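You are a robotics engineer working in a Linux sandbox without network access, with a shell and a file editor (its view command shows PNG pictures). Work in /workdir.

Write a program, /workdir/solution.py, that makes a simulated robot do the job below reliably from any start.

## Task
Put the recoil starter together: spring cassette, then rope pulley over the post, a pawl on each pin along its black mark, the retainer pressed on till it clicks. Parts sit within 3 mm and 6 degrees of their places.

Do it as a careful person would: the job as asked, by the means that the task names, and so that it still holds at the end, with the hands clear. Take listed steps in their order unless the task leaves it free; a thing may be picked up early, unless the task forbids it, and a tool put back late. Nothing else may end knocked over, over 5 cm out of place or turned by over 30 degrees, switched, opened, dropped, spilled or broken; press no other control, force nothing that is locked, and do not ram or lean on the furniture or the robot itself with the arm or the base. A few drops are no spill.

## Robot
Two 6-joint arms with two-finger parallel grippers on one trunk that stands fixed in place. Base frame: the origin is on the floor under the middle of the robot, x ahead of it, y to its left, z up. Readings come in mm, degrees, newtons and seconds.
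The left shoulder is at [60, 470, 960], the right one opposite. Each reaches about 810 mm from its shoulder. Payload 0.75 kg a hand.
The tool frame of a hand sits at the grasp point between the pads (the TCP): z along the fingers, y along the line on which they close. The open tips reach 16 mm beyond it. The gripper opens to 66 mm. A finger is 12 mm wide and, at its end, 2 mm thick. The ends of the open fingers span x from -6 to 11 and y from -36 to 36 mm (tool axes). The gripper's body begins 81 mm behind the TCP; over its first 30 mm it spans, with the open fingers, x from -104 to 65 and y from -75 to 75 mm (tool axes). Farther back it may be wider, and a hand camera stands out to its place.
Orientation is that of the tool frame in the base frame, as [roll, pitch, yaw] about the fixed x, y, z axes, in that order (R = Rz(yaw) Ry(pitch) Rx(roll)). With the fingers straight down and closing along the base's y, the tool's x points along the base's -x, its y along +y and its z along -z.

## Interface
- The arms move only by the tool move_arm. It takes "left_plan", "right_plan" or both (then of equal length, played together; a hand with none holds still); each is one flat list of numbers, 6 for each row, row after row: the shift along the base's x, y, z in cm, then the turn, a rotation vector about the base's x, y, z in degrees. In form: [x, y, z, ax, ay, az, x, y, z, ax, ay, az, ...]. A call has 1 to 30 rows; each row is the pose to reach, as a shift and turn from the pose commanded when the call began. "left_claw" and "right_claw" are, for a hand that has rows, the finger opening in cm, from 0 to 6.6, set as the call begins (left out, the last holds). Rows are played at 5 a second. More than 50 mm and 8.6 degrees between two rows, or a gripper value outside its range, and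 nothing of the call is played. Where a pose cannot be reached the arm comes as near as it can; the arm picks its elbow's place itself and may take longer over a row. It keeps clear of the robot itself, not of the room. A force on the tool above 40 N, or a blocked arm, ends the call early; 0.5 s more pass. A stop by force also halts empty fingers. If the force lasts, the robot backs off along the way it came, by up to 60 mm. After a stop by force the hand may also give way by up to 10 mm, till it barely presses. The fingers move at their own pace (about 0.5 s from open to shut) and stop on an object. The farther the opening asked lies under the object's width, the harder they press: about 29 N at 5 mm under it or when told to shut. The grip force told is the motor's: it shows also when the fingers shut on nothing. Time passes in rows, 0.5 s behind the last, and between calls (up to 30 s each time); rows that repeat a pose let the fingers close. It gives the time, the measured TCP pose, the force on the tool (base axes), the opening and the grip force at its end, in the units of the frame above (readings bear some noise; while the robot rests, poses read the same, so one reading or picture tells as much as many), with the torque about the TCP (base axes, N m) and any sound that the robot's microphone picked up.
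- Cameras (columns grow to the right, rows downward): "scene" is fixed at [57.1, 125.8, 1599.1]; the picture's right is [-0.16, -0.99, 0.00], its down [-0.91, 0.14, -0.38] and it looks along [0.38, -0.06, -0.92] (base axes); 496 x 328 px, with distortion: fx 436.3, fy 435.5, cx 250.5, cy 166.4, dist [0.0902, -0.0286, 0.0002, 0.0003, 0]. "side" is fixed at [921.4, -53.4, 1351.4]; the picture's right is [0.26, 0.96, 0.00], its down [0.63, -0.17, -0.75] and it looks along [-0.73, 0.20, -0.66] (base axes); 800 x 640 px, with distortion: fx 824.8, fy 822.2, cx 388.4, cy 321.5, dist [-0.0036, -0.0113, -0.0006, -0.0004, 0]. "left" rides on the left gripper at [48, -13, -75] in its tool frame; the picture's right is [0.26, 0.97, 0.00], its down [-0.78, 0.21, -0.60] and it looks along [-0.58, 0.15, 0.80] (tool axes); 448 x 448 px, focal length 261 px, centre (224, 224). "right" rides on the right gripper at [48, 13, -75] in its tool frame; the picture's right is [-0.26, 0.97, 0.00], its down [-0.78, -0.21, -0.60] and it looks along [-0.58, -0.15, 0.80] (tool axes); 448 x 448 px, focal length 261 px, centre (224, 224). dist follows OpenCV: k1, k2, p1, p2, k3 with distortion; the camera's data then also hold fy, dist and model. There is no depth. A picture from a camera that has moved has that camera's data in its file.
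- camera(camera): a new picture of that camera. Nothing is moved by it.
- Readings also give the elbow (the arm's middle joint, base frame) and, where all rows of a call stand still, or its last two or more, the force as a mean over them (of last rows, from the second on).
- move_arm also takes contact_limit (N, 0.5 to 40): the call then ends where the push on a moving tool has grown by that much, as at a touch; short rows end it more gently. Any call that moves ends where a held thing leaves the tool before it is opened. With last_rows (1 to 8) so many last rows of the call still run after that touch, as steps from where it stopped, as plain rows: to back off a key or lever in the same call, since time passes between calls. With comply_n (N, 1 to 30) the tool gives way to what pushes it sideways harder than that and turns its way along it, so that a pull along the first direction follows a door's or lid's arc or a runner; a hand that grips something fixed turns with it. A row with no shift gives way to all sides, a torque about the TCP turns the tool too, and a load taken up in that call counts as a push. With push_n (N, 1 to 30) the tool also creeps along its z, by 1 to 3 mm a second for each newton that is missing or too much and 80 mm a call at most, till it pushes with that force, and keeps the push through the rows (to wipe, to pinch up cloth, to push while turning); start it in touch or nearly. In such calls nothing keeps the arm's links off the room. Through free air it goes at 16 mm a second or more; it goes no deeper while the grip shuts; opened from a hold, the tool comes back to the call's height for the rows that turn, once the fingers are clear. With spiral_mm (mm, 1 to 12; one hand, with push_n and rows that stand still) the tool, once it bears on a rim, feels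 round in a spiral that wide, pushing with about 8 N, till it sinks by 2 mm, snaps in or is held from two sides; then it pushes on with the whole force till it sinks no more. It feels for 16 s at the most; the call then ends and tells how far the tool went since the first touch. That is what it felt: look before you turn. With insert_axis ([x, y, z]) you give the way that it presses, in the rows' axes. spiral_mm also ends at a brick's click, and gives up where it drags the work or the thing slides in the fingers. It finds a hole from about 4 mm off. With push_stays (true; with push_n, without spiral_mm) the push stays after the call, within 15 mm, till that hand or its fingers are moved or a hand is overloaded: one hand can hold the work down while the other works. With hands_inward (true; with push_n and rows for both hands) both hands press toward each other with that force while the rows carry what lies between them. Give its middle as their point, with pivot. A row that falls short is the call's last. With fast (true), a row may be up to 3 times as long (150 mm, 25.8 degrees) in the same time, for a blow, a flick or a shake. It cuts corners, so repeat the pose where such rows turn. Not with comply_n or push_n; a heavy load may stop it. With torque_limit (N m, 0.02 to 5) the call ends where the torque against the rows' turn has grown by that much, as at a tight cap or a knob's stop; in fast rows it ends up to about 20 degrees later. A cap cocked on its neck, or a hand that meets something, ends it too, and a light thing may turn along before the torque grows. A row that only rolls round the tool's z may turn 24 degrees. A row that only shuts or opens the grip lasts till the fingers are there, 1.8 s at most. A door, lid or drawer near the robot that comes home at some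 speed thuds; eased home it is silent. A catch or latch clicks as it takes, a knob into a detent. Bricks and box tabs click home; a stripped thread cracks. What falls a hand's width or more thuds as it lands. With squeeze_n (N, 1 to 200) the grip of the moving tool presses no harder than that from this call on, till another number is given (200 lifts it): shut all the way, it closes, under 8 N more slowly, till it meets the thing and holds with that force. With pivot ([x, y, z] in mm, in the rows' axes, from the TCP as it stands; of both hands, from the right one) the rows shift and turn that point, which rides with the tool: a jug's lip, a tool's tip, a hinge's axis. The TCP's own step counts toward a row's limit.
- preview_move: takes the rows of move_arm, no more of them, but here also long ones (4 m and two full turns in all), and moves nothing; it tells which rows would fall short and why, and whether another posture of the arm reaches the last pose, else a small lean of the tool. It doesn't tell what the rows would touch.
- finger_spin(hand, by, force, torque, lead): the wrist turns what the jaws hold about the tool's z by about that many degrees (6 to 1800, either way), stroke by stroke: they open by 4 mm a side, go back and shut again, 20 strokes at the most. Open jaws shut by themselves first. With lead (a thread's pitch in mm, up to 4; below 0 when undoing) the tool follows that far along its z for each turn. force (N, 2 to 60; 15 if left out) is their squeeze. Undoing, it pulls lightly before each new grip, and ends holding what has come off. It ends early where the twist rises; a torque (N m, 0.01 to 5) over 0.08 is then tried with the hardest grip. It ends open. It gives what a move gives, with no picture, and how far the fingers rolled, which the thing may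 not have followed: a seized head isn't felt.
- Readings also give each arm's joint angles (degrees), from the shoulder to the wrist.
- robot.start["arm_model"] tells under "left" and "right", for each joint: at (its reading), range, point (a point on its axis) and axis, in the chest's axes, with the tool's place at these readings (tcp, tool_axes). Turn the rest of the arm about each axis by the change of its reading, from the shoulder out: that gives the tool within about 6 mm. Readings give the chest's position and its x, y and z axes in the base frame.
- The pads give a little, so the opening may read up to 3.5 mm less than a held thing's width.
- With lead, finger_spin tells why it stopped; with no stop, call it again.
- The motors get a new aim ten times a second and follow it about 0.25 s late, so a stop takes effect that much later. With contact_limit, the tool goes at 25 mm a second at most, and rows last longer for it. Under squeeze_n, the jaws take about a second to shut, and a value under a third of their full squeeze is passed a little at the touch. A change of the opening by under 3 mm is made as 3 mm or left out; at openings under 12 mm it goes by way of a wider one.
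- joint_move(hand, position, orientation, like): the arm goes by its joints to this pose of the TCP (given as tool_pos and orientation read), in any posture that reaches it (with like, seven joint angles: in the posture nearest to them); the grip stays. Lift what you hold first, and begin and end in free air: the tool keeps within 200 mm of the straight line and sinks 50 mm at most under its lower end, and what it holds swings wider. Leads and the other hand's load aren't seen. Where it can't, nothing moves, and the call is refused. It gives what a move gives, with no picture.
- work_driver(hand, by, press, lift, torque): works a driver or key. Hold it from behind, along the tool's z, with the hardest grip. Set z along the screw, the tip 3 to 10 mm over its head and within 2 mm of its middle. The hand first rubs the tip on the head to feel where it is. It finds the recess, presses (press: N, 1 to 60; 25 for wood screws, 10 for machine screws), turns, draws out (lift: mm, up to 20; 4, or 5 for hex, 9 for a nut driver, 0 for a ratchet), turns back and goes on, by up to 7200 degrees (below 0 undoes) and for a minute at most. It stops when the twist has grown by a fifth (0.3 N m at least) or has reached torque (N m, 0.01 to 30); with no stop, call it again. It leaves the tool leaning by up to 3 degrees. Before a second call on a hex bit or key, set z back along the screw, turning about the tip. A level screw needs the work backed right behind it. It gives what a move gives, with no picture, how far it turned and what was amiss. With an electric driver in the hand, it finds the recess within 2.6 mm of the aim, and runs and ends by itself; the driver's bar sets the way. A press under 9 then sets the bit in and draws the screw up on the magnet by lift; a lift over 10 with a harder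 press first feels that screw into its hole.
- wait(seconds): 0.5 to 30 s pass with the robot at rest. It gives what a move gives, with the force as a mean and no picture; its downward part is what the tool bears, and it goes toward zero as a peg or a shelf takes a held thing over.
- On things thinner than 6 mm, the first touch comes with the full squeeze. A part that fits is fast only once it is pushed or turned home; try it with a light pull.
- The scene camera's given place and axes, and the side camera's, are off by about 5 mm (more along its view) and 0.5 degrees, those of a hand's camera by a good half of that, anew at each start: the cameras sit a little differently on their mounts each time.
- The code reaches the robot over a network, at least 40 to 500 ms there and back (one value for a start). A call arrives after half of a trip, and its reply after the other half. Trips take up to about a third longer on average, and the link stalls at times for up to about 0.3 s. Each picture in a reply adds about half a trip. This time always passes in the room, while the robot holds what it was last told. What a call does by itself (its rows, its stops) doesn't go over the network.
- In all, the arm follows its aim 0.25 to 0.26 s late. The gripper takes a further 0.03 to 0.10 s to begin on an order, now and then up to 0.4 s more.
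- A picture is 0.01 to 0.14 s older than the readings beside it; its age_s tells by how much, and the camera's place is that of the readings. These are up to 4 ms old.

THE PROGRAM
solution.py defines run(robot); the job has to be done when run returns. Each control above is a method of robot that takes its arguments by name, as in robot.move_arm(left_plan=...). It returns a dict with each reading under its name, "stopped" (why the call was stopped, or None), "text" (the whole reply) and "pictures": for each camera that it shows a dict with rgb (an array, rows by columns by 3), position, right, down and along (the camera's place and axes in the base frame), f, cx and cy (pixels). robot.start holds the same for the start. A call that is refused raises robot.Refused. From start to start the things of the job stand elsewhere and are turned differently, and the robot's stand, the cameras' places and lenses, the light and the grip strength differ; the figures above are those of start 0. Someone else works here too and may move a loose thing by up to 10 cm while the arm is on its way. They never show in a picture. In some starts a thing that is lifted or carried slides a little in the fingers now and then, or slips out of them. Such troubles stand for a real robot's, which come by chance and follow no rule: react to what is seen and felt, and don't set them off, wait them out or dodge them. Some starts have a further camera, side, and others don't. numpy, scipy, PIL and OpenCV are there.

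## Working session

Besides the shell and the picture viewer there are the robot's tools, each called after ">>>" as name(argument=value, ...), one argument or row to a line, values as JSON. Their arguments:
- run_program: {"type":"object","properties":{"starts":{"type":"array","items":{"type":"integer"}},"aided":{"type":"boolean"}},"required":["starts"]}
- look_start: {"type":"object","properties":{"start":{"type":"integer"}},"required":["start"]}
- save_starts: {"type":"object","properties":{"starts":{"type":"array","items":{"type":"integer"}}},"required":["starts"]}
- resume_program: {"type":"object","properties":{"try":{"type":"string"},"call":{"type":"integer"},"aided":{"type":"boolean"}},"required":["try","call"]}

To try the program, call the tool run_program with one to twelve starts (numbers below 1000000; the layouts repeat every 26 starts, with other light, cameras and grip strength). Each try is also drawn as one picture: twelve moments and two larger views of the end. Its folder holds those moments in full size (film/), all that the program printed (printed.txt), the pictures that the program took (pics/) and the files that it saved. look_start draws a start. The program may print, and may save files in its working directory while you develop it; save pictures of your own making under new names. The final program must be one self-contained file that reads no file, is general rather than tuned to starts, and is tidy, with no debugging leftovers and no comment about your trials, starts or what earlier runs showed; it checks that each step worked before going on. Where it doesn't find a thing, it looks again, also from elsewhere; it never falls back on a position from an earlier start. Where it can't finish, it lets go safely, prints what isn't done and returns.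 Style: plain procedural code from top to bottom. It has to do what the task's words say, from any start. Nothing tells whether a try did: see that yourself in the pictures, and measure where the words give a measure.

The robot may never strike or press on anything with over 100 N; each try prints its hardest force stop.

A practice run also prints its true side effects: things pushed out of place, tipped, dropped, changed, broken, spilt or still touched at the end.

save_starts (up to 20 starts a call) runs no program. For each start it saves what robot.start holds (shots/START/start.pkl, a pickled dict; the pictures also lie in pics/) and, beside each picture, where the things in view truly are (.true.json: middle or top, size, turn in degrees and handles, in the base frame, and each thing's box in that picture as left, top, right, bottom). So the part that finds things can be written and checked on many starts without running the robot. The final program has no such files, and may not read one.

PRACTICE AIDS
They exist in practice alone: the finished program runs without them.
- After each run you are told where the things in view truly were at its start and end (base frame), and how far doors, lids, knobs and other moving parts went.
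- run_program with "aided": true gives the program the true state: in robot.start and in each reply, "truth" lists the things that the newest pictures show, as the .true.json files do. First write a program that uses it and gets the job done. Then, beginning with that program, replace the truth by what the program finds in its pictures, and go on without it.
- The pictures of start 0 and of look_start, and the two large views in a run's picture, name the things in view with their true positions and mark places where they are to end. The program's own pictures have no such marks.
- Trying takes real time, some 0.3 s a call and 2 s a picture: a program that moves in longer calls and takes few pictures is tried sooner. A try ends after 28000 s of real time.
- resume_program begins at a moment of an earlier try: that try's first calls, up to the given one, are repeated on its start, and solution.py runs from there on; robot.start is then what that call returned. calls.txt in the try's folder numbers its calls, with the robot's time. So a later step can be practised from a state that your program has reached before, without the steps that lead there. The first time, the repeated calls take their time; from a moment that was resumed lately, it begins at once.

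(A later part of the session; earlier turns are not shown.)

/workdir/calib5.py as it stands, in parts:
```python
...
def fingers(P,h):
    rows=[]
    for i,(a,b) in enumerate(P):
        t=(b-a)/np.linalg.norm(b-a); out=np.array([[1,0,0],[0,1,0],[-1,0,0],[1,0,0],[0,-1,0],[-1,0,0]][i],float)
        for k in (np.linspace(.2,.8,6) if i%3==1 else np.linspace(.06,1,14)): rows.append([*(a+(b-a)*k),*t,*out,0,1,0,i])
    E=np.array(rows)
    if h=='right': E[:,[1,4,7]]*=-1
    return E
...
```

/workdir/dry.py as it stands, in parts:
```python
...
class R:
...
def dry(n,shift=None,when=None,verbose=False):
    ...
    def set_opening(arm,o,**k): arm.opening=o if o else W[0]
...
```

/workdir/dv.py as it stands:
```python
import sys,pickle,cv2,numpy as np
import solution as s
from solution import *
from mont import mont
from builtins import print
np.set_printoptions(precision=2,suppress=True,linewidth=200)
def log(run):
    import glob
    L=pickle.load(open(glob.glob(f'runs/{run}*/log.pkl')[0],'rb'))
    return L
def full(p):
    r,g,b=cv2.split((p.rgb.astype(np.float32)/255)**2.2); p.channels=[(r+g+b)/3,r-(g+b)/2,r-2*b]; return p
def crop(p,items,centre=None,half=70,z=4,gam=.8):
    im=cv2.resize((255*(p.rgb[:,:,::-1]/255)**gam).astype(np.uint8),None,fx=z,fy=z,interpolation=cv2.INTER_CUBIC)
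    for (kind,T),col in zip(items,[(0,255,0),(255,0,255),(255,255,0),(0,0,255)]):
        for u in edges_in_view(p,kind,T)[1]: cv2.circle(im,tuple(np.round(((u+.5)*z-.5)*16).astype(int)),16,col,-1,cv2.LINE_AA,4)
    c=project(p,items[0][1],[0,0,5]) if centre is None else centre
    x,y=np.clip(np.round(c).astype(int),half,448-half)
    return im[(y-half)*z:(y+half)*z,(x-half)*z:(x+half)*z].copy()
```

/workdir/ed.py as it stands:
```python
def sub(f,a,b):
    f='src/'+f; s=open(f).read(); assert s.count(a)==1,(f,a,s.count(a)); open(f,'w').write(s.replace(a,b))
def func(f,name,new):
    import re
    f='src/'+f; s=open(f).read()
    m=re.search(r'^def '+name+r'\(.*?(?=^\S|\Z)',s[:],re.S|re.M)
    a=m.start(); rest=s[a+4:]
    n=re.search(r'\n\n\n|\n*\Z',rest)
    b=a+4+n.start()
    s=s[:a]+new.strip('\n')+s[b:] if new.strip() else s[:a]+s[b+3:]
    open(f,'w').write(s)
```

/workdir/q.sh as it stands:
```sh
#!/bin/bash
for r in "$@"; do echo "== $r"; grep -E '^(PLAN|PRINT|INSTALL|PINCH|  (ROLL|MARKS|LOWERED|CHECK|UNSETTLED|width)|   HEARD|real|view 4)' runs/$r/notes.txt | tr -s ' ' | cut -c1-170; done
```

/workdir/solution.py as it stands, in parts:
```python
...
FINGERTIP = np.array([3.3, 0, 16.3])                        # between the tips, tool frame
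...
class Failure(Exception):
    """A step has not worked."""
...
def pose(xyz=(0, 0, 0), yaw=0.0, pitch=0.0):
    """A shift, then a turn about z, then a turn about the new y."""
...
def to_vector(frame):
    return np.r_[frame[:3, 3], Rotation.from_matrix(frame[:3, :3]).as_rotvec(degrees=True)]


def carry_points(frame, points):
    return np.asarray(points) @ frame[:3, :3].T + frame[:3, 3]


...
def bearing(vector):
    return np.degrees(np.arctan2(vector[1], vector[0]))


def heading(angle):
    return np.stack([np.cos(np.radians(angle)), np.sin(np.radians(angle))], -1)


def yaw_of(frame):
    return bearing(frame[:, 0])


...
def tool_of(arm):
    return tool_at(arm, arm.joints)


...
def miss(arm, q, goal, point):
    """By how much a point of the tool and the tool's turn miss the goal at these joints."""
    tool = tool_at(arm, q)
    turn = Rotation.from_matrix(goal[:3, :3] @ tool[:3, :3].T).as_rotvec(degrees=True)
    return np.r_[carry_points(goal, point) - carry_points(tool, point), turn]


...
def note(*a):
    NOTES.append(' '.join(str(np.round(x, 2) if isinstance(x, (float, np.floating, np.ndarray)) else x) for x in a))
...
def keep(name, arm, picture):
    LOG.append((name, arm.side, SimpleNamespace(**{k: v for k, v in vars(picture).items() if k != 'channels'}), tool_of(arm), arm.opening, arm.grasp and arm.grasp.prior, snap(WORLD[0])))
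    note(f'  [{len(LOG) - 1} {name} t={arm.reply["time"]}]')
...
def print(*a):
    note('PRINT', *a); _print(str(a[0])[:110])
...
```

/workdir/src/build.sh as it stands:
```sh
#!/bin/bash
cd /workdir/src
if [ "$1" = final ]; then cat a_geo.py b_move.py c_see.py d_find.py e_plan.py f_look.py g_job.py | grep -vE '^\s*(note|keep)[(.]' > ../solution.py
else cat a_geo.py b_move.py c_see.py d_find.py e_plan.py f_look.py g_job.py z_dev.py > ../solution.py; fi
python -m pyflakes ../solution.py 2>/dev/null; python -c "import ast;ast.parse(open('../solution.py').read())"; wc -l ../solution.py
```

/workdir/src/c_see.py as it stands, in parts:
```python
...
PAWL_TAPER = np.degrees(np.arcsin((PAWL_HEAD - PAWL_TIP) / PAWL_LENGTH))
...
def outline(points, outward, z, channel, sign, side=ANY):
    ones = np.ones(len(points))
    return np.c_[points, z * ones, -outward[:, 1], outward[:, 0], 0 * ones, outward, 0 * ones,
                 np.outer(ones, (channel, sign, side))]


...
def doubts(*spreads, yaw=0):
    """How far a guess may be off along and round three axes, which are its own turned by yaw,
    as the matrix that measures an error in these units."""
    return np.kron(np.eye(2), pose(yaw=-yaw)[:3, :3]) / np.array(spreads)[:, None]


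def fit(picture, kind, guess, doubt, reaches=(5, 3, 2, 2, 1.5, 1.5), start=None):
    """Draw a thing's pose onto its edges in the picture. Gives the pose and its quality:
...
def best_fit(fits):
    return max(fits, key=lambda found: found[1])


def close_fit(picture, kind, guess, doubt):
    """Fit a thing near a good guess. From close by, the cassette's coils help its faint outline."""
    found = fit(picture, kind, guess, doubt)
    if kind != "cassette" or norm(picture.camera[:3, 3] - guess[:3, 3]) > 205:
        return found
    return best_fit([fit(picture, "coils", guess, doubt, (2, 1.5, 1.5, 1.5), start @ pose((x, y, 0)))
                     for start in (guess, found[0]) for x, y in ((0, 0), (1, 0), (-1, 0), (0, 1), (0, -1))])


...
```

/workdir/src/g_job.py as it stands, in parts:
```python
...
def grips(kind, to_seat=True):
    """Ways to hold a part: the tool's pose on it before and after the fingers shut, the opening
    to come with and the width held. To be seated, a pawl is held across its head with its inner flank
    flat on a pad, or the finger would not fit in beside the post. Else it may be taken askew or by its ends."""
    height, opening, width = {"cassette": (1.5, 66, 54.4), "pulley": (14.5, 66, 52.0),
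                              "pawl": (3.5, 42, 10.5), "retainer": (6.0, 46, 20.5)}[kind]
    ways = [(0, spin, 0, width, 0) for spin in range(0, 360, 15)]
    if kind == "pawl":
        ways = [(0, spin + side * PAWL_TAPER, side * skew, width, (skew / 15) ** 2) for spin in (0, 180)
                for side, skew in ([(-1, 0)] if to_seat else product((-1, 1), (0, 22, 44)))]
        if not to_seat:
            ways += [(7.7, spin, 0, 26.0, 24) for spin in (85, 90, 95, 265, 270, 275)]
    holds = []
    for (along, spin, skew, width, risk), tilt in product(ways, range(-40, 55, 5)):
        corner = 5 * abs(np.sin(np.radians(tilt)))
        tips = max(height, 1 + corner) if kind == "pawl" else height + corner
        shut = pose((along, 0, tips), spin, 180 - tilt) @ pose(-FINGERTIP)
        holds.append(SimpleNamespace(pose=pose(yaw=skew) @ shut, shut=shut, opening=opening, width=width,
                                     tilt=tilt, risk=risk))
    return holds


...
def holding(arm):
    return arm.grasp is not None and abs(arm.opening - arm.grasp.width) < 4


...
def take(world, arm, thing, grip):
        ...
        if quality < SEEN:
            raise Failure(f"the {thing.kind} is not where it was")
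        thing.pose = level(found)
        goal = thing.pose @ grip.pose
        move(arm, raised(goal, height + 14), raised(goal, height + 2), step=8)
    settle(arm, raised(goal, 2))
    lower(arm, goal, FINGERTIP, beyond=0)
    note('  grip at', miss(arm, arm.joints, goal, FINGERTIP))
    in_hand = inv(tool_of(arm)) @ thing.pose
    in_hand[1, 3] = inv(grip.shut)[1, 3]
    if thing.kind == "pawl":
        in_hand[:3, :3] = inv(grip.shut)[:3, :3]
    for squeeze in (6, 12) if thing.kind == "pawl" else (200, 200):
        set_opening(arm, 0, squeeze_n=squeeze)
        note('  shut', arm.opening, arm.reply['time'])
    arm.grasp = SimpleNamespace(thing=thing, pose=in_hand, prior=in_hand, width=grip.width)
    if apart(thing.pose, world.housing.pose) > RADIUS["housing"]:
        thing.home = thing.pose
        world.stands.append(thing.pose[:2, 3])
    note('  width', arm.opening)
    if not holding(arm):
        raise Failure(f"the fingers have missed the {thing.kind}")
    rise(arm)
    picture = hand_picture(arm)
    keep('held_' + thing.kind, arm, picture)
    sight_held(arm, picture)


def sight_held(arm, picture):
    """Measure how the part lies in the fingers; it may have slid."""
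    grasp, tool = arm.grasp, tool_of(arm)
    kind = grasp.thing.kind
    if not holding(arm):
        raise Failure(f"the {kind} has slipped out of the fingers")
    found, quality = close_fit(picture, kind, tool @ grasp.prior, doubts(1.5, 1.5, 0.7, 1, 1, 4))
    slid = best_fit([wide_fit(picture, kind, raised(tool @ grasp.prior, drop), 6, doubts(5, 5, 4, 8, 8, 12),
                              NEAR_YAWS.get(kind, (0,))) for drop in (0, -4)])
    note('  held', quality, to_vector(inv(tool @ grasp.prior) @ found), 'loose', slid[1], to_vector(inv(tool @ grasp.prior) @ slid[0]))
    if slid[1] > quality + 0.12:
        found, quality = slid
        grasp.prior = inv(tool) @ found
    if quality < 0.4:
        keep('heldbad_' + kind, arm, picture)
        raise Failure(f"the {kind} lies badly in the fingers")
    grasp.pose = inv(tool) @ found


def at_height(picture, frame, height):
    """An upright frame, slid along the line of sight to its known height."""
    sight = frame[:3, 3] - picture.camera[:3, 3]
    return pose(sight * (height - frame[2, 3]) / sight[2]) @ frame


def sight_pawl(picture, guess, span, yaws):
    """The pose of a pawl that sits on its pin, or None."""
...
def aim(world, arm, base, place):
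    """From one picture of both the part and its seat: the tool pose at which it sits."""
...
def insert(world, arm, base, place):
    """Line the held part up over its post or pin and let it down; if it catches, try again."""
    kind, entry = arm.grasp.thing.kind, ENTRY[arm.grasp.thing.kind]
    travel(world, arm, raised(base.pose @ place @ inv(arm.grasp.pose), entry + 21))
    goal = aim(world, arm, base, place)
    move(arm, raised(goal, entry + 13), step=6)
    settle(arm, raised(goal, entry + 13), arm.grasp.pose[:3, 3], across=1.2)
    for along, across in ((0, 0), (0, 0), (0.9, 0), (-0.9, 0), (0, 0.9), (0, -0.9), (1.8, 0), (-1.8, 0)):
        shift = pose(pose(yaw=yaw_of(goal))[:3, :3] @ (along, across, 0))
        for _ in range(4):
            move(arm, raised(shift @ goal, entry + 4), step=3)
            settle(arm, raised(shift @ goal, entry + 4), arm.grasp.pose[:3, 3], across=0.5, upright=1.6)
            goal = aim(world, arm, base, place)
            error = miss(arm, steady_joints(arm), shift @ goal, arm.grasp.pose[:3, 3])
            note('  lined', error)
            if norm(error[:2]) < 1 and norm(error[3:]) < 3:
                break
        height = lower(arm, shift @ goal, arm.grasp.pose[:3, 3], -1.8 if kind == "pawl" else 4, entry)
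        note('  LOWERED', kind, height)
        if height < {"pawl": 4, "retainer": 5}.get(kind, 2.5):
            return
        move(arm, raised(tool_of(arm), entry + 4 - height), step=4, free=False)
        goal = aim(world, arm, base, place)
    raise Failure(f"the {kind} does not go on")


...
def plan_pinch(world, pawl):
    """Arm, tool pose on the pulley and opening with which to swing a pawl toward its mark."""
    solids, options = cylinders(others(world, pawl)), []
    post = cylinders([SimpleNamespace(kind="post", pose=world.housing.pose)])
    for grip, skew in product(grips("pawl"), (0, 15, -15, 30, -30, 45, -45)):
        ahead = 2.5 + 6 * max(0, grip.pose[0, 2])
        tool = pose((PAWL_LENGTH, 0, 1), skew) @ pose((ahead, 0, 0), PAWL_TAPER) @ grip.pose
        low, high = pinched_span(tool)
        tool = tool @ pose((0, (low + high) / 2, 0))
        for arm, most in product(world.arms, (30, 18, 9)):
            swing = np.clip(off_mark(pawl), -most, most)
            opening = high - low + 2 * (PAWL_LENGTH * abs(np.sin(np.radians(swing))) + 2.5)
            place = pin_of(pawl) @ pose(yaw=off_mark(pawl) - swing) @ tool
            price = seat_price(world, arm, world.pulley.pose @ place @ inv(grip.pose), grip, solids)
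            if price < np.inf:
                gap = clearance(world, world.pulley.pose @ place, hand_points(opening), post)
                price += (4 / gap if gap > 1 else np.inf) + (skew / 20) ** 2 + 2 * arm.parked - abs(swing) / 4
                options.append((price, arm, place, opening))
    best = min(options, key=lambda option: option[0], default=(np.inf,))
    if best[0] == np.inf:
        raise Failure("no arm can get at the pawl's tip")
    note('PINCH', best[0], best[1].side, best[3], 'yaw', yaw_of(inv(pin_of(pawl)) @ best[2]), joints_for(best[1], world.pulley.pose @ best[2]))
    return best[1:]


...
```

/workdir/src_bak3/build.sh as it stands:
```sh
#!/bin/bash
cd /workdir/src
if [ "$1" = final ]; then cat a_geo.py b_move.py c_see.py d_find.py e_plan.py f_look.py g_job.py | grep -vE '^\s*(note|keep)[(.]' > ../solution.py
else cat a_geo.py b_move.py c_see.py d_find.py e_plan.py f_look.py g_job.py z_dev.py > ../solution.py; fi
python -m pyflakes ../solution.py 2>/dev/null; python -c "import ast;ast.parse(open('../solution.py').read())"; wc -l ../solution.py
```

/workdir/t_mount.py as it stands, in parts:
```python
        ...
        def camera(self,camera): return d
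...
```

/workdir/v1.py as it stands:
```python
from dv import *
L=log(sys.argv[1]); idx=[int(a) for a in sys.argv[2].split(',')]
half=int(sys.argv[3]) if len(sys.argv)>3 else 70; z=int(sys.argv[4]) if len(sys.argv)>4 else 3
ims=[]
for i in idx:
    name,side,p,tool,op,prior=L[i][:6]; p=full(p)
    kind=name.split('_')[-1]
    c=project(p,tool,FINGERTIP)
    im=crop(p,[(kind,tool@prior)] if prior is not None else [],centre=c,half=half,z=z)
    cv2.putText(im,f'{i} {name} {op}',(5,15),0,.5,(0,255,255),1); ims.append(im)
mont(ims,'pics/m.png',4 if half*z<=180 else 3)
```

```bash
cd /workdir; grep -n -A3 -B12 '\[36 held' runs/032_start58/notes.txt | cut -c1-200; python v1.py 032_start58 34,35,36,37 70 3
```

```text
213-    way 45 -1.79 5
214-  [34 over_pawl t=272.2]
215-  over 1.0 [-0.46 -1.1  -0.62 -0.01  0.01 -0.22] -0.69
216-  [35 over_pawl t=275.2]
217-  over 1.0 [ 0.16  0.23  0.14  0.48  0.12 -0.12] -0.56
218-    z 0.0 [ 1.67 -1.93  3.99] [0.8, -0.2, 2.0] 41.7
219-    z -3.0 [ 1.17 -1.43  2.3 ] [0.6, -1.0, 4.2] 41.7
220-    z -5.3 [ 0.96 -1.45  2.2 ] [-2.4, 1.9, 5.0] 41.4
221-  grip at [-0.96  1.45 -2.2   0.64  0.89  0.65]
222-  shut 11.4 284.3
223-  shut 11.1 285.5
224-  width 11.1
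225:  [36 held_pawl t=288.4]
226-  held 0.33 [ 0.52  0.38  0.02 -0.11  0.06  3.02] loose 0.82 [ 5.98  1.25  1.91  0.78 -0.57  5.06]
227-    way 26 -1.02 4
228-    z 3.05 [-1.85 -0.21  2.17] [-4.7, 3.0, 3.8] 11.1
```

View /workdir/pics/m.png

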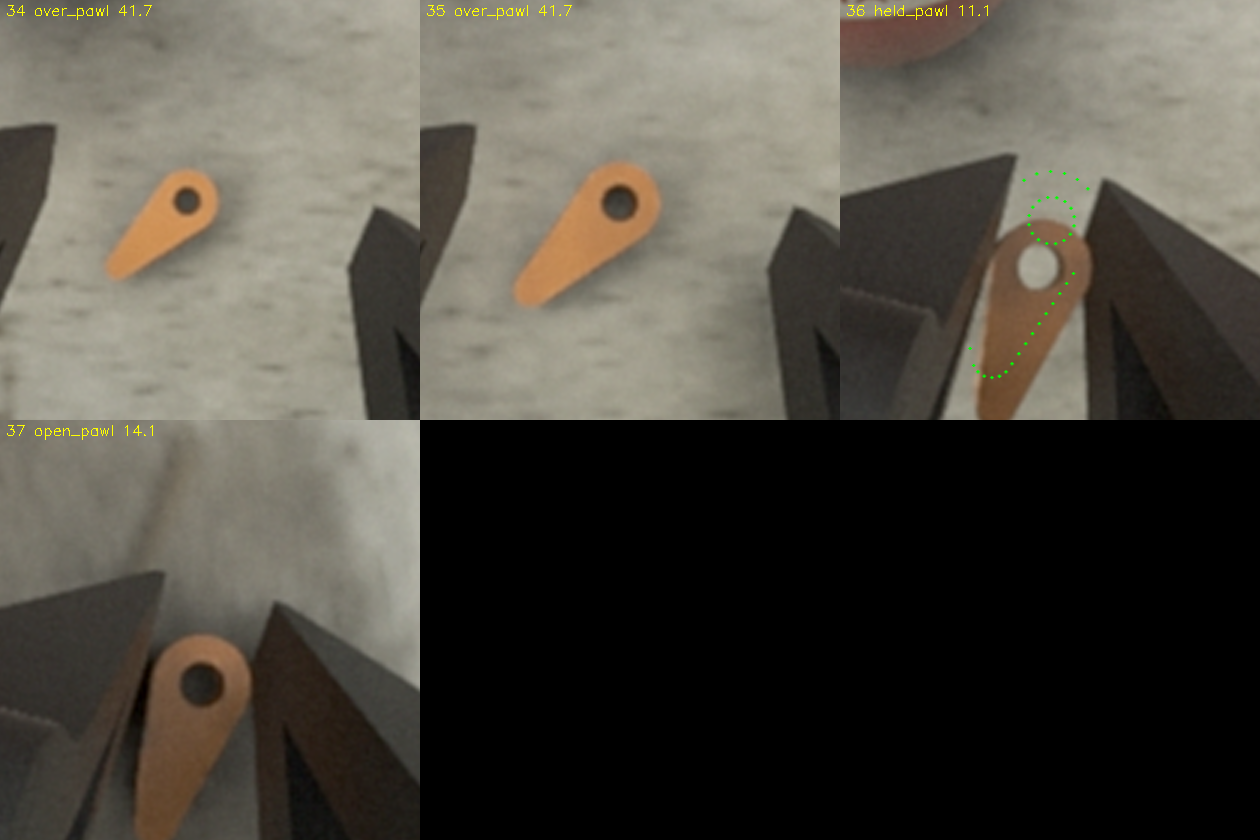

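```bash
cd /workdir; cat > e1.py <<'EOF'
from ed import *
func('c_see.py','close_fit','''
def close_fit(picture, kind, guess, doubt, start=None):
    """Fit a thing near a good guess. From close by, the cassette's coils help its faint outline."""
    start = guess if start is None else start
    found = fit(picture, kind, guess, doubt, start=start)
    if kind != "cassette" or norm(picture.camera[:3, 3] - guess[:3, 3]) > 205:
        return found
    return best_fit([fit(picture, "coils", guess, doubt, (2, 1.5, 1.5, 1.5), frame @ pose((x, y, 0)))
                     for frame in (start, found[0]) for x, y in ((0, 0), (1, 0), (-1, 0), (0, 1), (0, -1))])
''')
func('g_job.py','sight_held','''
def sight_held(arm, picture):
    """Measure how the part lies in the fingers. It may have slid along the pads, or tipped between them."""
    grasp, tool = arm.grasp, tool_of(arm)
    kind, guess, yaw = grasp.thing.kind, tool @ grasp.prior, bearing(grasp.prior[1, :2]) - 90
    if not holding(arm):
        raise Failure(f"the {kind} has slipped out of the fingers")

    def seek(doubt, slides, drops):
        return best_fit([close_fit(picture, kind, guess, doubt, guess @ pose((*slide * heading(yaw), -drop)))
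                         for slide, drop in product(slides, drops)])

    spin = 12 if kind == "pulley" else 3
    found, quality = seek(doubts(2.5, 0.6, 0.7, 1, 1, spin, yaw=yaw), (0, 2, -2), (0,))
    note('  held', quality, to_vector(inv(guess @ pose(yaw=yaw)) @ found @ pose(yaw=yaw)))
    if quality < 0.88:
        slid = seek(doubts(4, 0.6, 3, 1, 6, spin, yaw=yaw), (0, 3, -3, 6, -6), (0, 3, -3, 6))
        note('  loose', slid[1], to_vector(inv(guess @ pose(yaw=yaw)) @ slid[0] @ pose(yaw=yaw)))
        if slid[1] > quality + 0.12:
            found, quality = slid
            grasp.prior = inv(tool) @ found
    if quality < 0.4:
        keep('heldbad_' + kind, arm, picture)
        raise Failure(f"the {kind} lies badly in the fingers")
    grasp.pose = inv(tool) @ found
''')
sub('g_job.py','''        ways = [(0, spin + side * PAWL_TAPER, side * skew, width, (skew / 15) ** 2) for spin in (0, 180)
''','''        ways = [(skew / 18, spin + side * PAWL_TAPER, side * skew, width, (skew / 15) ** 2) for spin in (0, 180)
''')
sub('g_job.py','''        corner = 5 * abs(np.sin(np.radians(tilt)))
        tips = max(height, 1 + corner) if kind == "pawl" else height + corner
        shut = pose((along, 0, tips), spin, 180 - tilt) @ pose(-FINGERTIP)
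''','''        slant = 5 * np.sin(np.radians(tilt))
        tips = (slant, 0, max(height, 1 + abs(slant))) if kind == "pawl" else (0, 0, height + abs(slant))
        shut = pose((along, 0, 0), spin) @ pose(tips, 0, 180 - tilt) @ pose(-FINGERTIP)
''')
sub('g_job.py','''    in_hand = inv(tool_of(arm)) @ thing.pose
    in_hand[1, 3] = inv(grip.shut)[1, 3]
    if thing.kind == "pawl":
        in_hand[:3, :3] = inv(grip.shut)[:3, :3]
    for squeeze in (6, 12) if thing.kind == "pawl" else (200, 200):
        set_opening(arm, 0, squeeze_n=squeeze)
        note('  shut', arm.opening, arm.reply['time'])
''','''    in_hand = inv(tool_of(arm)) @ thing.pose
    in_hand[1, 3] = inv(grip.shut)[1, 3]
    if thing.kind == "pawl":
        in_hand[:3, :3] = inv(grip.shut)[:3, :3]
    for squeeze in (6 if thing.kind == "pawl" else 200, 200):
        set_opening(arm, 0, squeeze_n=squeeze)
        note('  shut', arm.opening, miss(arm, arm.joints, goal, FINGERTIP))
''')
sub('g_job.py','''        note('  LOWERED', kind, height)
''','''        note('  LOWERED', kind, height)
        if kind == "pawl":
            height = -miss(arm, arm.joints, aim(world, arm, base, place), arm.grasp.pose[:3, 3])[2]
            note('  LOWERED seen', height)
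''')
EOF
python e1.py; src/build.sh; cat dry.py; python - <<'EOF'
from solution import *
from builtins import print
for g in grips('pawl'):
    if g.tilt in (-40,0,40): print(g.tilt, carry_points(g.pose,FINGERTIP), g.pose[:3,2], yaw_of(g.pose))
EOF
```

```text
1720 ../solution.py
import sys,pickle,json,glob,time,re,numpy as np
import solution as s
from solution import *
from builtins import print
np.set_printoptions(precision=0,suppress=True,linewidth=200)
def truth(n):
    seen={}
    for f in glob.glob(f'shots/{n}/pics/*.true.json'):
        for t in json.load(open(f))['things']: seen[(t['name'],tuple(t['centre']))]=t
    return list(seen.values())
class R:
    class Refused(Exception): pass
def dry(n,shift=None,when=None,verbose=False):
    robot=R(); robot.start=pickle.load(open(f'shots/{n}/start.pkl','rb'))
    world=s._new_world(robot); T=truth(n); pawls=[t for t in world.things if t.kind=='pawl']; clut=[]
    for t in T:
        c=np.array(t['centre'][:2]); y=t.get('yaw',0); nm=t['name']
        if nm=='starter housing': world.housing.pose=pose((*(c-15.5*heading(y+90)),702),y)
        if nm=='spring cassette': world.things[1].pose=pose((*c,702))
        if nm=='rope pulley': world.pulley.pose=pose((*c,702),y+90-12+0)
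        if nm=='retainer': world.things[5].pose=pose((*c,702))
        if nm=='starter pawl': pawls.pop().pose=pose((*(c-7.7*heading(y+90)),702),y+90)
        for k,key in (('fuel bottle','bottle'),('funnel','funnel'),('hose clips carton','carton')):
            if nm==k: clut+=[(*c,r,702+top) for r,top in CLUTTER[key]]
    world.clutter=np.array(clut).reshape(-1,4)
    rows=[0]
    box=[pose((*t['centre'][:2],702),t['yaw']) for t in T if t['name']=='hose clips carton']; worst=[99]
    def follow(arm,path,free=True):
        for q in path:
            for b in box:
                P=carry_points(inv(b)@tool_at(arm,q),hand_points(arm.opening,arm.grasp and (arm.grasp.thing.kind,arm.grasp.pose)))
                worst[0]=min(worst[0],(np.abs(P)-(60,50,70)).max(1).min())
        arm.joints=np.clip(path[-1],*FULL_RANGE); arm.command=forward(arm.side,arm.joints); rows[0]+=len(path)+3
    def set_opening(arm,o,**k): arm.opening=o if o else W[0]
    W=[0]; take0=TAKE
    def take(world,arm,thing,grip): W[0]=grip.width; take0(world,arm,thing,grip)
    def calibrate(world,arm):
        for o in world.arms:
            if o is not arm: park(world,o)
        for v in [(0, 85, 130), (65, 60, 100), (-65, 60, 100), (0, 45, 90)]: s.look_at(world,arm,world.housing.pose[:2,3],*v)
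        arm.calibrated=True; world.housing.measured=True
    def sight_loose(world,arm,p,kind,near):
        t=min(loose(world,kind),key=lambda t:norm(t.pose[:2,3]-near)); t.measured=True; return t
    def survey(world,thorough=False):
        for a in world.arms: park(world,a)
    def lower(arm,goal,*a,**k): follow(arm,[joints_for(arm,goal)]); return 0
    def check_seat(world,arm,thing,base,place): thing.base,thing.place=base,inv(base.pose)@thing.pose
    s.__dict__.update(follow=follow,set_opening=set_opening,take=take,calibrate=calibrate,sight_loose=sight_loose,survey=survey,lower=lower,check_seat=check_seat,
        relax=lambda a:0,hand_picture=lambda a:None,behind=lambda *a:None,keep=lambda *a:0,wide_fit=lambda p,k,g,*a:(g,1),sight_held=lambda *a:0,
        sight_assembly=lambda w,p:seated(w,'pawl'),press_home=lambda a:0,settle=lambda arm,goal,*a,**k:follow(arm,[joints_for(arm,goal)]),sight_housing=lambda w,p,d:w.housing.pose)
    s.NOTES.clear(); t0=time.process_time(); out='ok'
    try:
        for k in range(5):
            if when==k: place_housing(world,pose((*shift,0))@world.housing.pose)
            if k==4:
                for pawl in seated(world,'pawl'):
                    keepp=pawl.place; pawl.place=pawl.place@pose(yaw=7)
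                    try: s.plan_pinch(world,pawl)
                    except Failure as e: s.note('PLAN nopinch')
                    pawl.place=keepp
            s._install(world,to_do(world)[0])
        for a in world.arms: park(world,a)
    except Failure as e: out='FAIL '+str(e)
    print(n,out,'housing',world.housing.pose[:2,3],'rows',rows[0],'cpu',round(time.process_time()-t0),'carton',round(worst[0]),'ways',[l.split()[1] for l in s.NOTES if l.startswith('    way') and int(l.split()[1])>7])
    for l in s.NOTES:
        if verbose and l.startswith(('PLAN','PINCH')): print('    ',re.sub(r'(\d)\.\d+',r'\1',re.sub(' +',' ',l)))
    sys.stdout.flush()
TAKE=s.take
if __name__=='__main__':
    for n in eval(sys.argv[1]): dry(n,verbose=True)
-40 [-3.16  0.6   4.21] [-0.63  0.12 -0.77] 169.23144986622665
0 [0.  0.  3.5] [ 0. -0. -1.] 169.23144986622665
40 [ 3.16 -0.6   4.21] [ 0.63 -0.12 -0.77] 169.23144986622665
-40 [ 3.16 -0.6   4.21] [ 0.63 -0.12 -0.77] -10.768550133773381
0 [0.  0.  3.5] [-0.  0. -1.] -10.768550133773381
40 [-3.16  0.6   4.21] [-0.63  0.12 -0.77] -10.768550133773383
```

```bash
cd /workdir; cat > e1.py <<'EOF'
from ed import *
sub('g_job.py','ahead = 2.5 + 6 * max(0, grip.pose[0, 2])','ahead = 2.5 + max(grip.pose[0, 2], -5 * grip.pose[0, 2])')
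sub('../dry.py',"sight_held=lambda *a:0,","sight_held=lambda *a:0,")
EOF
python e1.py; src/build.sh; (python dry.py 'range(0,13)' > d1.txt 2>&1 &) ; timeout 570 python dry.py 'range(13,26)' > d2.txt 2>&1; grep -hE '^[0-9]|nopinch|Error' d1.txt d2.txt
```

```text
1720 ../solution.py
0 ok housing [385.  95.] rows 1715 cpu 9 carton 30 ways ['82', '139', '9']
1 ok housing [476. -22.] rows 1208 cpu 4 carton 40 ways []
2 ok housing [440.  91.] rows 1486 cpu 7 carton 16 ways ['26', '26']
3 ok housing [397. -77.] rows 1666 cpu 5 carton 38 ways []
4 ok housing [424. -97.] rows 1254 cpu 5 carton 53 ways []
5 ok housing [515. 105.] rows 1597 cpu 5 carton 99 ways []
6 ok housing [428. -66.] rows 1559 cpu 7 carton 13 ways ['46', '49']
7 ok housing [516. -19.] rows 1522 cpu 5 carton 99 ways ['65', '31']
8 ok housing [409.  69.] rows 1603 cpu 5 carton 41 ways []
9 ok housing [474. 138.] rows 1175 cpu 4 carton 99 ways []
10 ok housing [288. -67.] rows 1439 cpu 6 carton 24 ways ['12', '14', '15', '17', '47']
11 ok housing [343.  20.] rows 1345 cpu 6 carton 12 ways ['80', '53']
12 ok housing [ 509. -136.] rows 2036 cpu 7 carton 52 ways ['26']
13 ok housing [444. 176.] rows 1191 cpu 5 carton 6 ways ['36', '40']
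14 ok housing [410. -63.] rows 1498 cpu 5 carton 35 ways []
15 ok housing [388. -40.] rows 1613 cpu 5 carton 36 ways ['21']
16 ok housing [433. 106.] rows 1223 cpu 5 carton 15 ways ['41']
17 ok housing [487.  13.] rows 1740 cpu 5 carton 23 ways []
18 ok housing [479.  69.] rows 1496 cpu 5 carton 49 ways []
19 ok housing [422. 100.] rows 1747 cpu 7 carton 6 ways []
20 ok housing [449.  13.] rows 1344 cpu 7 carton 40 ways ['127', '61', '61', '23']
21 ok housing [491. 132.] rows 1333 cpu 4 carton 28 ways []
22 ok housing [417.  42.] rows 1411 cpu 5 carton 6 ways []
23 ok housing [444.  34.] rows 1575 cpu 7 carton 34 ways ['59', '45', '47', '23']
24 ok housing [448.  67.] rows 1802 cpu 7 carton 99 ways ['52', '32']
25 ok housing [395. -14.] rows 1412 cpu 5 carton 63 ways []
```

>>> run_program(
  starts=[74,54,60,63,65,66],
)

```text
start 74: the program ran to its end; ended at 653 s after 381 calls; force stops 1, the hardest at 40 N; side effects: none; picture: runs/033_start74/film.png
truly, at the start (base frame, mm): starter housing middle [429.0, 52.0, 729.0], turned -49.0 degrees; spring cassette middle [316.0, 272.0, 707.0], turned 40.0 degrees; rope pulley middle [353.0, 162.0, 718.0], turned -59.0 degrees; starter pawl middle [329.0, -12.0, 706.0], turned 38.0 degrees; starter pawl middle [560.0, 22.0, 706.0], turned 61.0 degrees; retainer middle [434.0, -127.0, 709.0], turned 166.0 degrees; fuel bottle cap middle [424.0, 354.0, 886.0], turned -45.0 degrees; fuel bottle middle [424.0, 354.0, 797.0], turned -45.0 degrees; funnel middle [537.0, 269.0, 752.0], turned -45.0 degrees; hose clips carton middle [615.0, 113.0, 737.0], turned -31.0 degrees
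truly, at the end (base frame, mm): starter housing middle [422.0, 182.0, 729.0], turned -44.0 degrees; rope pulley middle [414.0, 175.0, 732.0], turned -126.0 degrees; starter pawl middle [418.0, 192.0, 743.0], turned 66.0 degrees; starter pawl middle [424.0, 134.0, 732.0], turned -170.0 degrees; retainer middle [434.0, -127.0, 709.0], turned 166.0 degrees; fuel bottle cap middle [424.0, 354.0, 886.0], turned -45.0 degrees; fuel bottle middle [424.0, 354.0, 797.0], turned -45.0 degrees; index card middle [424.0, 636.0, 703.0], turned -39.0 degrees; parts scale tare button middle [593.0, 459.0, 721.0], slid to -0.0 (shut 0.0, open 2.0); parts scale middle [615.0, 559.0, 711.0], turned -45.0 degrees
truly, parts that move: parts scale tare button slides from 0 (shut) to 2 (open) mm: -0 at the start, -0 to -0 on the way, -0 at the end
Trouble: the left arm was stopped: stopped in row 6 (left hand): the held thing left the tool; the commanded p
Trouble: the pawl does not lie at its place.
Trouble: the pawl lies badly in the fingers.
Trouble: the left arm was stopped: stopped in row 11 (left hand): the force on the tool passed its limit at 40
Trouble: the pawl is not where it was.
Trouble: the pawl is not where it was.
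Trouble: the pawl is not where it was.
Trouble: the pawl is not where it was.
Not done: pawl, retainer

start 54: the program ran to its end; ended at 542 s after 342 calls; force stops 0; side effects: none; picture: runs/033_start54/film.png
truly, at the start (base frame, mm): starter housing middle [426.0, 84.0, 729.0], turned 118.0 degrees; spring cassette middle [486.0, 290.0, 707.0], turned 56.0 degrees; rope pulley middle [569.0, 209.0, 718.0], turned 179.0 degrees; starter pawl middle [584.0, 36.0, 706.0], turned 159.0 degrees; starter pawl middle [506.0, -35.0, 706.0], turned -57.0 degrees; retainer middle [520.0, -108.0, 709.0], turned 59.0 degrees; fuel bottle cap middle [530.0, 389.0, 886.0], turned -45.0 degrees; fuel bottle middle [530.0, 389.0, 797.0], turned -45.0 degrees; funnel middle [643.0, 304.0, 752.0], turned -45.0 degrees; parts scale tare button middle [699.0, 494.0, 721.0], slid to -0.0 (shut 0.0, open 2.0); hose clips carton middle [721.0, 148.0, 737.0], turned -31.0 degrees
truly, at the end (base frame, mm): starter housing middle [368.0, 136.0, 729.0], turned 117.0 degrees; spring cassette middle [377.0, 140.0, 711.0], turned 83.0 degrees; rope pulley middle [378.0, 141.0, 732.0], turned -153.0 degrees; starter pawl middle [389.0, 155.0, 743.0], turned 41.0 degrees; starter pawl middle [368.0, 127.0, 743.0], turned -140.0 degrees; retainer middle [377.0, 141.0, 756.0], turned 77.0 degrees; fuel bottle cap middle [530.0, 389.0, 886.0], turned -45.0 degrees; fuel bottle middle [530.0, 389.0, 797.0], turned -45.0 degrees; index card middle [530.0, 672.0, 703.0], turned -39.0 degrees
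truly, parts that move: parts scale tare button slides from 0 (shut) to 2 (open) mm: -0 at the start, -0 to -0 on the way, -0 at the end
The starter is assembled.

start 60: the program ran to its end; ended at 1487 s after 654 calls; force stops 0; side effects: none; picture: runs/033_start60/film.png
truly, at the start (base frame, mm): starter housing middle [420.0, 80.0, 729.0], turned -45.0 degrees; spring cassette middle [319.0, 222.0, 707.0], turned 138.0 degrees; rope pulley middle [256.0, 109.0, 718.0], turned 166.0 degrees; starter pawl middle [367.0, -130.0, 706.0], turned -119.0 degrees; starter pawl middle [483.0, -16.0, 706.0], turned 69.0 degrees; retainer middle [308.0, 14.0, 709.0], turned -86.0 degrees; fuel bottle cap middle [424.0, 354.0, 886.0], turned -45.0 degrees; fuel bottle middle [424.0, 354.0, 797.0], turned -45.0 degrees; funnel middle [537.0, 269.0, 752.0], turned -45.0 degrees; hose clips carton middle [615.0, 113.0, 737.0], turned -31.0 degrees; measuring jug middle [778.0, 326.0, 774.0], turned 55.0 degrees; parts scale middle [615.0, 559.0, 711.0], turned -45.0 degrees
truly, at the end (base frame, mm): starter housing middle [418.0, 80.0, 729.0], turned -45.0 degrees; rope pulley middle [411.0, 73.0, 732.0], turned 59.0 degrees; starter pawl middle [412.0, 90.0, 743.0], turned 70.0 degrees; starter pawl middle [409.0, 56.0, 743.0], turned -108.0 degrees; retainer middle [359.0, 40.0, 731.0], turned -101.0 degrees; fuel bottle cap middle [424.0, 354.0, 886.0], turned -45.0 degrees; fuel bottle middle [424.0, 354.0, 797.0], turned -45.0 degrees
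truly, parts that move: parts scale tare button slides from 0 (shut) to 2 (open) mm: -0 at the start, -0 to -0 on the way, -0 at the end
Trouble: the left arm was stopped: stopped in row 10 (left hand): the held thing left the tool; the commanded 
Trouble: the retainer is not to be found.
Trouble: the retainer is not to be found.
Trouble: the retainer is not to be found.
Trouble: no arm can bring the retainer to its seat.
Trouble: no arm can bring the retainer to its seat.
Not done: retainer

start 63: the program ran to its end; ended at 406 s after 259 calls; force stops 0; side effects: none; picture: runs/033_start63/film.png
truly, at the start (base frame, mm): starter housing middle [331.0, 30.0, 729.0], turned 48.0 degrees; spring cassette middle [342.0, 250.0, 707.0], turned -158.0 degrees; rope pulley middle [395.0, 157.0, 718.0], turned 46.0 degrees; starter pawl middle [454.0, -43.0, 706.0], turned 164.0 degrees; starter pawl middle [411.0, -99.0, 706.0], turned -21.0 degrees; retainer middle [507.0, 65.0, 709.0], turned 29.0 degrees; fuel bottle cap middle [389.0, 389.0, 886.0], turned -45.0 degrees; fuel bottle middle [389.0, 389.0, 797.0], turned -45.0 degrees; funnel middle [502.0, 304.0, 752.0], turned -45.0 degrees; hose clips carton middle [580.0, 148.0, 737.0], turned -31.0 degrees; parts scale tare button middle [558.0, 494.0, 721.0], slid to -0.0 (shut 0.0, open 2.0); measuring jug middle [742.0, 361.0, 774.0], turned 55.0 degrees
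truly, at the end (base frame, mm): starter housing middle [330.0, 31.0, 729.0], turned 48.0 degrees; spring cassette middle [338.0, 25.0, 711.0], turned -165.0 degrees; rope pulley middle [339.0, 25.0, 732.0], turned 36.0 degrees; starter pawl middle [330.0, 9.0, 743.0], turned -136.0 degrees; starter pawl middle [347.0, 40.0, 743.0], turned 47.0 degrees; retainer middle [338.0, 24.0, 756.0], turned -163.0 degrees; fuel bottle cap middle [389.0, 389.0, 886.0], turned -45.0 degrees; fuel bottle middle [389.0, 389.0, 797.0], turned -45.0 degrees; parts scale tare button middle [558.0, 494.0, 721.0], slid to -0.0 (shut 0.0, open 2.0); parts scale middle [580.0, 594.0, 711.0], turned -45.0 degrees
truly, parts that move: parts scale tare button slides from 0 (shut) to 2 (open) mm: -0 at the start, -0 to -0 on the way, -0 at the end
The starter is assembled.

start 65: the program ran to its end; ended at 519 s after 274 calls; force stops 0; side effects: none; picture: runs/033_start65/film.png
truly, at the start (base frame, mm): starter housing middle [455.0, 187.0, 729.0], turned -45.0 degrees; spring cassette middle [432.0, 359.0, 707.0], turned 103.0 degrees; rope pulley middle [343.0, 278.0, 718.0], turned 123.0 degrees; starter pawl middle [547.0, 146.0, 706.0], turned 43.0 degrees; starter pawl middle [457.0, -58.0, 706.0], turned 129.0 degrees; retainer middle [452.0, 20.0, 709.0], turned -52.0 degrees; fuel bottle cap middle [459.0, 460.0, 886.0], turned -45.0 degrees; fuel bottle middle [459.0, 460.0, 797.0], turned -45.0 degrees; funnel middle [573.0, 375.0, 752.0], turned -45.0 degrees; parts scale tare button middle [628.0, 565.0, 721.0], slid to -0.0 (shut 0.0, open 2.0); hose clips carton middle [650.0, 219.0, 737.0], turned -31.0 degrees; index card middle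 [459.0, 743.0, 703.0], turned -39.0 degrees; parts scale middle [650.0, 665.0, 711.0], turned -45.0 degrees
truly, at the end (base frame, mm): starter housing middle [454.0, 187.0, 729.0], turned -47.0 degrees; spring cassette middle [446.0, 180.0, 711.0], turned 117.0 degrees; rope pulley middle [446.0, 179.0, 732.0], turned 56.0 degrees; starter pawl middle [448.0, 195.0, 743.0], turned 70.0 degrees; starter pawl middle [444.0, 162.0, 743.0], turned -110.0 degrees; retainer middle [446.0, 179.0, 756.0], turned -36.0 degrees; fuel bottle cap middle [459.0, 460.0, 886.0], turned -45.0 degrees; fuel bottle middle [459.0, 460.0, 797.0], turned -45.0 degrees; index card middle [459.0, 743.0, 703.0], turned -39.0 degrees; parts scale tare button middle [628.0, 565.0, 721.0], slid to -0.0 (shut 0.0, open 2.0); funnel middle [573.0, 375.0, 752.0], turned -45.0 degrees
truly, parts that move: parts scale tare button slides from 0 (shut) to 2 (open) mm: -0 at the start, -0 to -0 on the way, -0 at the end
The starter is assembled.

start 66: the program ran to its end; ended at 532 s after 348 calls; force stops 0; side effects: none; picture: runs/033_start66/film.png
truly, at the start (base frame, mm): starter housing middle [402.0, -50.0, 729.0], turned 32.0 degrees; spring cassette middle [437.0, 129.0, 707.0], turned -6.0 degrees; rope pulley middle [309.0, 160.0, 718.0], turned -51.0 degrees; starter pawl middle [559.0, -58.0, 706.0], turned 132.0 degrees; starter pawl middle [513.0, 53.0, 706.0], turned -77.0 degrees; retainer middle [466.0, -193.0, 709.0], turned 112.0 degrees; fuel bottle cap middle [460.0, 318.0, 886.0], turned -45.0 degrees; fuel bottle middle [460.0, 318.0, 797.0], turned -45.0 degrees; funnel middle [573.0, 233.0, 752.0], turned -45.0 degrees
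truly, at the end (base frame, mm): starter housing middle [402.0, -48.0, 729.0], turned 33.0 degrees; spring cassette middle [408.0, -58.0, 711.0], turned -18.0 degrees; rope pulley middle [409.0, -58.0, 732.0], turned 150.0 degrees; starter pawl middle [426.0, -59.0, 743.0], turned -18.0 degrees; starter pawl middle [392.0, -56.0, 743.0], turned 163.0 degrees; retainer middle [408.0, -57.0, 756.0], turned 118.0 degrees; fuel bottle cap middle [460.0, 318.0, 886.0], turned -45.0 degrees; index card middle [460.0, 601.0, 703.0], turned -39.0 degrees; fuel bottle middle [460.0, 318.0, 797.0], turned -45.0 degrees; ink pad middle [382.0, 763.0, 710.0], turned -45.0 degrees
truly, parts that move: parts scale tare button slides from 0 (shut) to 2 (open) mm: -0 at the start, -0 to -0 on the way, -0 at the end
The starter is assembled.
```

```bash
cd /workdir; ./q.sh 033_start74 033_start60; grep -h "left the tool" runs/*/notes.txt | cut -c1-200
```

```text
== 033_start74
INSTALL cassette call 0
view 4 [ 0. 0.03 0.16 4.98 0.81 -3.47] [429.43 58.92 701.35] -48.22 misfit 0.61 base [0. 0. 0.65] -0.0
PLAN cassette 0.39 left tilt 0 w 54.4 seat [0. 0.] [-35.88 29.17 126.56 -4.98 23.27 -17.41]
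 width 54.7
 LOWERED cassette 0.23
 CHECK cassette 0.87 [ 0.35 -0.5 0.5 0.11 0.06 0. ]
INSTALL pulley call 64
PLAN pulley 0.58 left tilt 0 w 52.0 seat [0. 0.] [-44.6 37.22 102.71 -4.98 39.07 -43.59]
 width 53.0
 HEARD 79 135.9 ['stopped in row 6 (left hand): the held thing left the tool; the commanded pose is now the measured one']
PRINT Trouble: the left arm was stopped: stopped in row 6 (left hand): the held thing left the tool; the commanded pose is now the measured one.
INSTALL pulley call 82
PLAN pulley 0.9 left tilt 0 w 52.0 seat [0. 0.] [-44.3 37.19 102.78 -4.98 39.02 -57.92]
 width 51.1
 LOWERED pulley 0.72
 CHECK pulley 0.88 [-0.33 0.48 0.8 0.04 0.21 0.15]
INSTALL pawl call 125
PLAN pawl 2.83 left tilt 5 w 10.5 relay [360. 160.] [-60.3 58.1 61.14 -0.96 56.13 -40.96]
 width 10.8
PLAN pawl 0.38 left tilt 0 w 10.5 seat [-17. 0.] [-45.61 41.41 96.99 -4.98 40.59 -6.93]
 width 10.8
 LOWERED pawl 2.03
 LOWERED seen 1.94
 ROLL -0.1
 CHECK pawl 0.78 [-0.75 -0.69 -0.77 -1.04 0.37 -3.82]
INSTALL pawl call 188
PLAN pawl 6.35 left tilt 35 w 10.5 relay [400. 200.] [-44.83 67.38 49.42 23.22 33.73 -43.76]
 width 10.8
PLAN pawl 0.37 left tilt 0 w 10.5 seat [17. 0.] [-38.31 41.04 97.79 -4.98 40.17 -2.49]
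 width 10.6
 LOWERED pawl 2.36
 LOWERED seen 2.5
 ROLL -1.5
 ROLL -8.06
 ROLL -3.05
 CHECK pawl 0.68 [-2.79 -0.71 0.53 0.07 0.08 0.24]
PRINT Trouble: the pawl does not lie at its place.
INSTALL pawl call 271
PLAN pawl 1.44 left tilt 0 w 10.5 seat [17. 0.] [-49.79 55.94 57.41 -4.98 65.65 -7.29]
 UNSETTLED [-2.67 1.3 -4.94 0.97 0.11 0.04]
 width 8.4
PRINT Trouble: the pawl lies badly in the fingers.
 HEARD 296 423.9 ['stopped in row 11 (left hand): the force on the tool passed its limit at 40 N (the readings are from after the stop); the commanded pose is now the mea
PRINT Trouble: the left arm was stopped: stopped in row 11 (left hand): the force on the tool passed its limit at 40 N (the readings are from after the stop); the command
INSTALL pawl call 305
PLAN pawl 16.94 left tilt -20 w 26.0 relay [380. 180.] [ -36.34 44.48 94.12 -24.34 23.1 -136.84]
PRINT Trouble: the pawl is not where it was.
INSTALL pawl call 315
view 4 [-0. -0.03 0.27 -0.54 -1.72 -0.1 ] [419.44 173.89 698.26] -43.94 misfit 2.43 base [0. 0. 3.74] -0.0
PLAN pawl 9.73 right tilt 30 w 10.5 relay [360. 60.] [ 31.19 66.79 49.32 23.43 85.94 -135.72]
PRINT Trouble: the pawl is not where it was.
INSTALL pawl call 341
PLAN pawl 4.21 left tilt -30 w 10.5 relay [300. 340.] [-27.6 33.35 129.85 -0.17 45.71 6.22]
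PRINT Trouble: the pawl is not where it was.
INSTALL pawl call 362
PLAN pawl 13.55 right tilt -30 w 10.5 relay [380. 40.] [28.23 56.56 72.14 34.08 64.04 59.37]
PRINT Trouble: the pawl is not where it was.
PRINT Not done: pawl, retainer
real 707.48 cpu 36.17
== 033_start60
INSTALL cassette call 0
view 4 [ 0. -0.04 0.31 -1.4 -1.38 -1.17] [412.13 68.29 699.57] -45.44 misfit 0.72 base [0. 0. 2.43] -0.0
PLAN cassette 0.34 left tilt 0 w 54.4 seat [0. 0.] [-44.06 33.49 116.11 1.4 31.52 2.11]
 width 52.4
 LOWERED cassette 0.4
 CHECK cassette 0.89 [ 0.38 -0.07 0.51 -0.15 -0. -0. ]
INSTALL pulley call 66
PLAN pulley 1.46 left tilt -10 w 52.0 seat [0. 0.] [-57.03 39.66 98.75 -10.07 48.72 -47.97]
 width 51.1
 LOWERED pulley 0.95
 CHECK pulley 0.88 [ 0.16 -0.02 0.83 -0.06 -0.16 0.12]
INSTALL pawl call 112
PLAN pawl 3.99 left tilt 25 w 10.5 relay [440. 200.] [-51.49 66.8 47.16 13.34 44.03 -25.33]
 width 10.7
PLAN pawl 0.54 left tilt -5 w 10.5 seat [17. 0.] [-37.03 47.5 84.33 4.93 53.49 32.72]
 width 10.8
 LOWERED pawl 1.18
 LOWERED seen 0.51
 ROLL 1.65
 ROLL -1.35
 CHECK pawl 0.98 [ 0.62 -0.64 -0.89 -0.46 -0.35 -1.76]
INSTALL pawl call 182
view 4 [ 0. -0.02 -0. 1.29 -1.64 -0.98] [413.19 78.54 700.15] -45.14 misfit 0.95 base [-1.88 -8.65 1.83] -0.59
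PLAN pawl 1.55 right tilt 0 w 10.5 relay [360. -40.] [48.51 44.3 91.09 -1.29 46.28 67.6 ]
 width 10.7
PLAN pawl 1.22 left tilt 10 w 10.5 seat [-17. 0.] [-58.81 61.08 55.77 -0.94 54.45 13.25]
 width 10.7
 LOWERED pawl 0.27
 LOWERED seen 0.12
 ROLL -1.17
 CHECK pawl 0.81 [-0.92 -0.52 -0.38 0.65 0.55 0.04]
INSTALL retainer call 262
 MARKS 2 [-5.04 -0.13]
PINCH 0.06 left 14.57 yaw 180.0 [-49.2 56.77 56.07 1.4 68.27 -29.77]
 MARKS 2 [ 4.77 -0.41]
PINCH 0.11 left 14.39 yaw 180.0 [-49.31 56.63 56.29 1.4 68.19 -28.09]
 MARKS 2 [ 1.79 -0.46]
PLAN retainer 0.54 left tilt 0 w 20.5 seat [0. 0.] [-61.55 53.46 70.45 1.4 57.2 -45.38]
 width 20.2
 HEARD 325 575.2 ['stopped in row 10 (left hand): the held thing left the tool; the commanded pose is now the measured one']
PRINT Trouble: the left arm was stopped: stopped in row 10 (left hand): the held thing left the tool; the commanded pose is now the measured one.
INSTALL retainer call 327
 MARKS 2 [ 1.41 -0.86]
PRINT Trouble: the retainer is not to be found.
INSTALL retainer call 422
 MARKS 2 [ 1.64 -0.58]
PRINT Trouble: the retainer is not to be found.
INSTALL retainer call 508
 MARKS 2 [ 1.36 -0.99]
PRINT Trouble: the retainer is not to be found.
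INSTALL retainer call 581
 MARKS 2 [ 1.27 -0.64]
PRINT Trouble: no arm can bring the retainer to its seat.
INSTALL retainer call 649
 MARKS 2 [ 1.65 -0.83]
PRINT Trouble: no arm can bring the retainer to its seat.
PRINT Not done: retainer
real 1335.59 cpu 86.71
PRINT pawl: the left arm was stopped: stopped in row 4 (left hand): the held thing left the tool; the commanded pose is now the measured one
PRINT pawl: the left arm was stopped: stopped in row 22 (left hand): the held thing left the tool; the commanded pose is now the measured one
   HEARD 128 227.5 ['stopped in row 15 (left hand): the held thing left the tool; the commanded pose is now the measured one']
PRINT Trouble: the left arm was stopped: stopped in row 15 (left hand): the held thing left the tool; the commanded pose is now the measured one.
   HEARD 146 263.7 ['stopped in row 25 (left hand): the held thing left the tool; the commanded pose is now the measured one']
PRINT Trouble: the left arm was stopped: stopped in row 25 (left hand): the held thing left the tool; the commanded pose is now the measured one.
   HEARD 225 356.9 ['stopped in row 18 (left hand): the held thing left the tool; the commanded pose is now the measured one']
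PRINT Trouble: the left arm was stopped: stopped in row 18 (left hand): the held thing left the tool; the commanded pose is now the measured one.
   HEARD 93 186.5 ['stopped in row 8 (right hand): the held thing left the tool; the commanded pose is now the measured one']
PRINT Trouble: the right arm was stopped: stopped in row 8 (right hand): the held thing left the tool; the commanded pose is now the measured one.
   HEARD 118 247.9 ['stopped in row 1 (right hand): the held thing left the tool; the commanded pose is now the measured one']
PRINT Trouble: the right arm was stopped: stopped in row 1 (right hand): the held thing left the tool; the commanded pose is now the measured one.
   HEARD 325 575.2 ['stopped in row 10 (left hand): the held thing left the tool; the commanded pose is now the measured one']
PRINT Trouble: the left arm was stopped: stopped in row 10 (left hand): the held thing left the tool; the commanded pose is now the measured one.
   HEARD 79 135.9 ['stopped in row 6 (left hand): the held thing left the tool; the commanded pose is now the measured one']
PRINT Trouble: the left arm was stopped: stopped in row 6 (left hand): the held thing left the tool; the commanded pose is now the measured one.
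```

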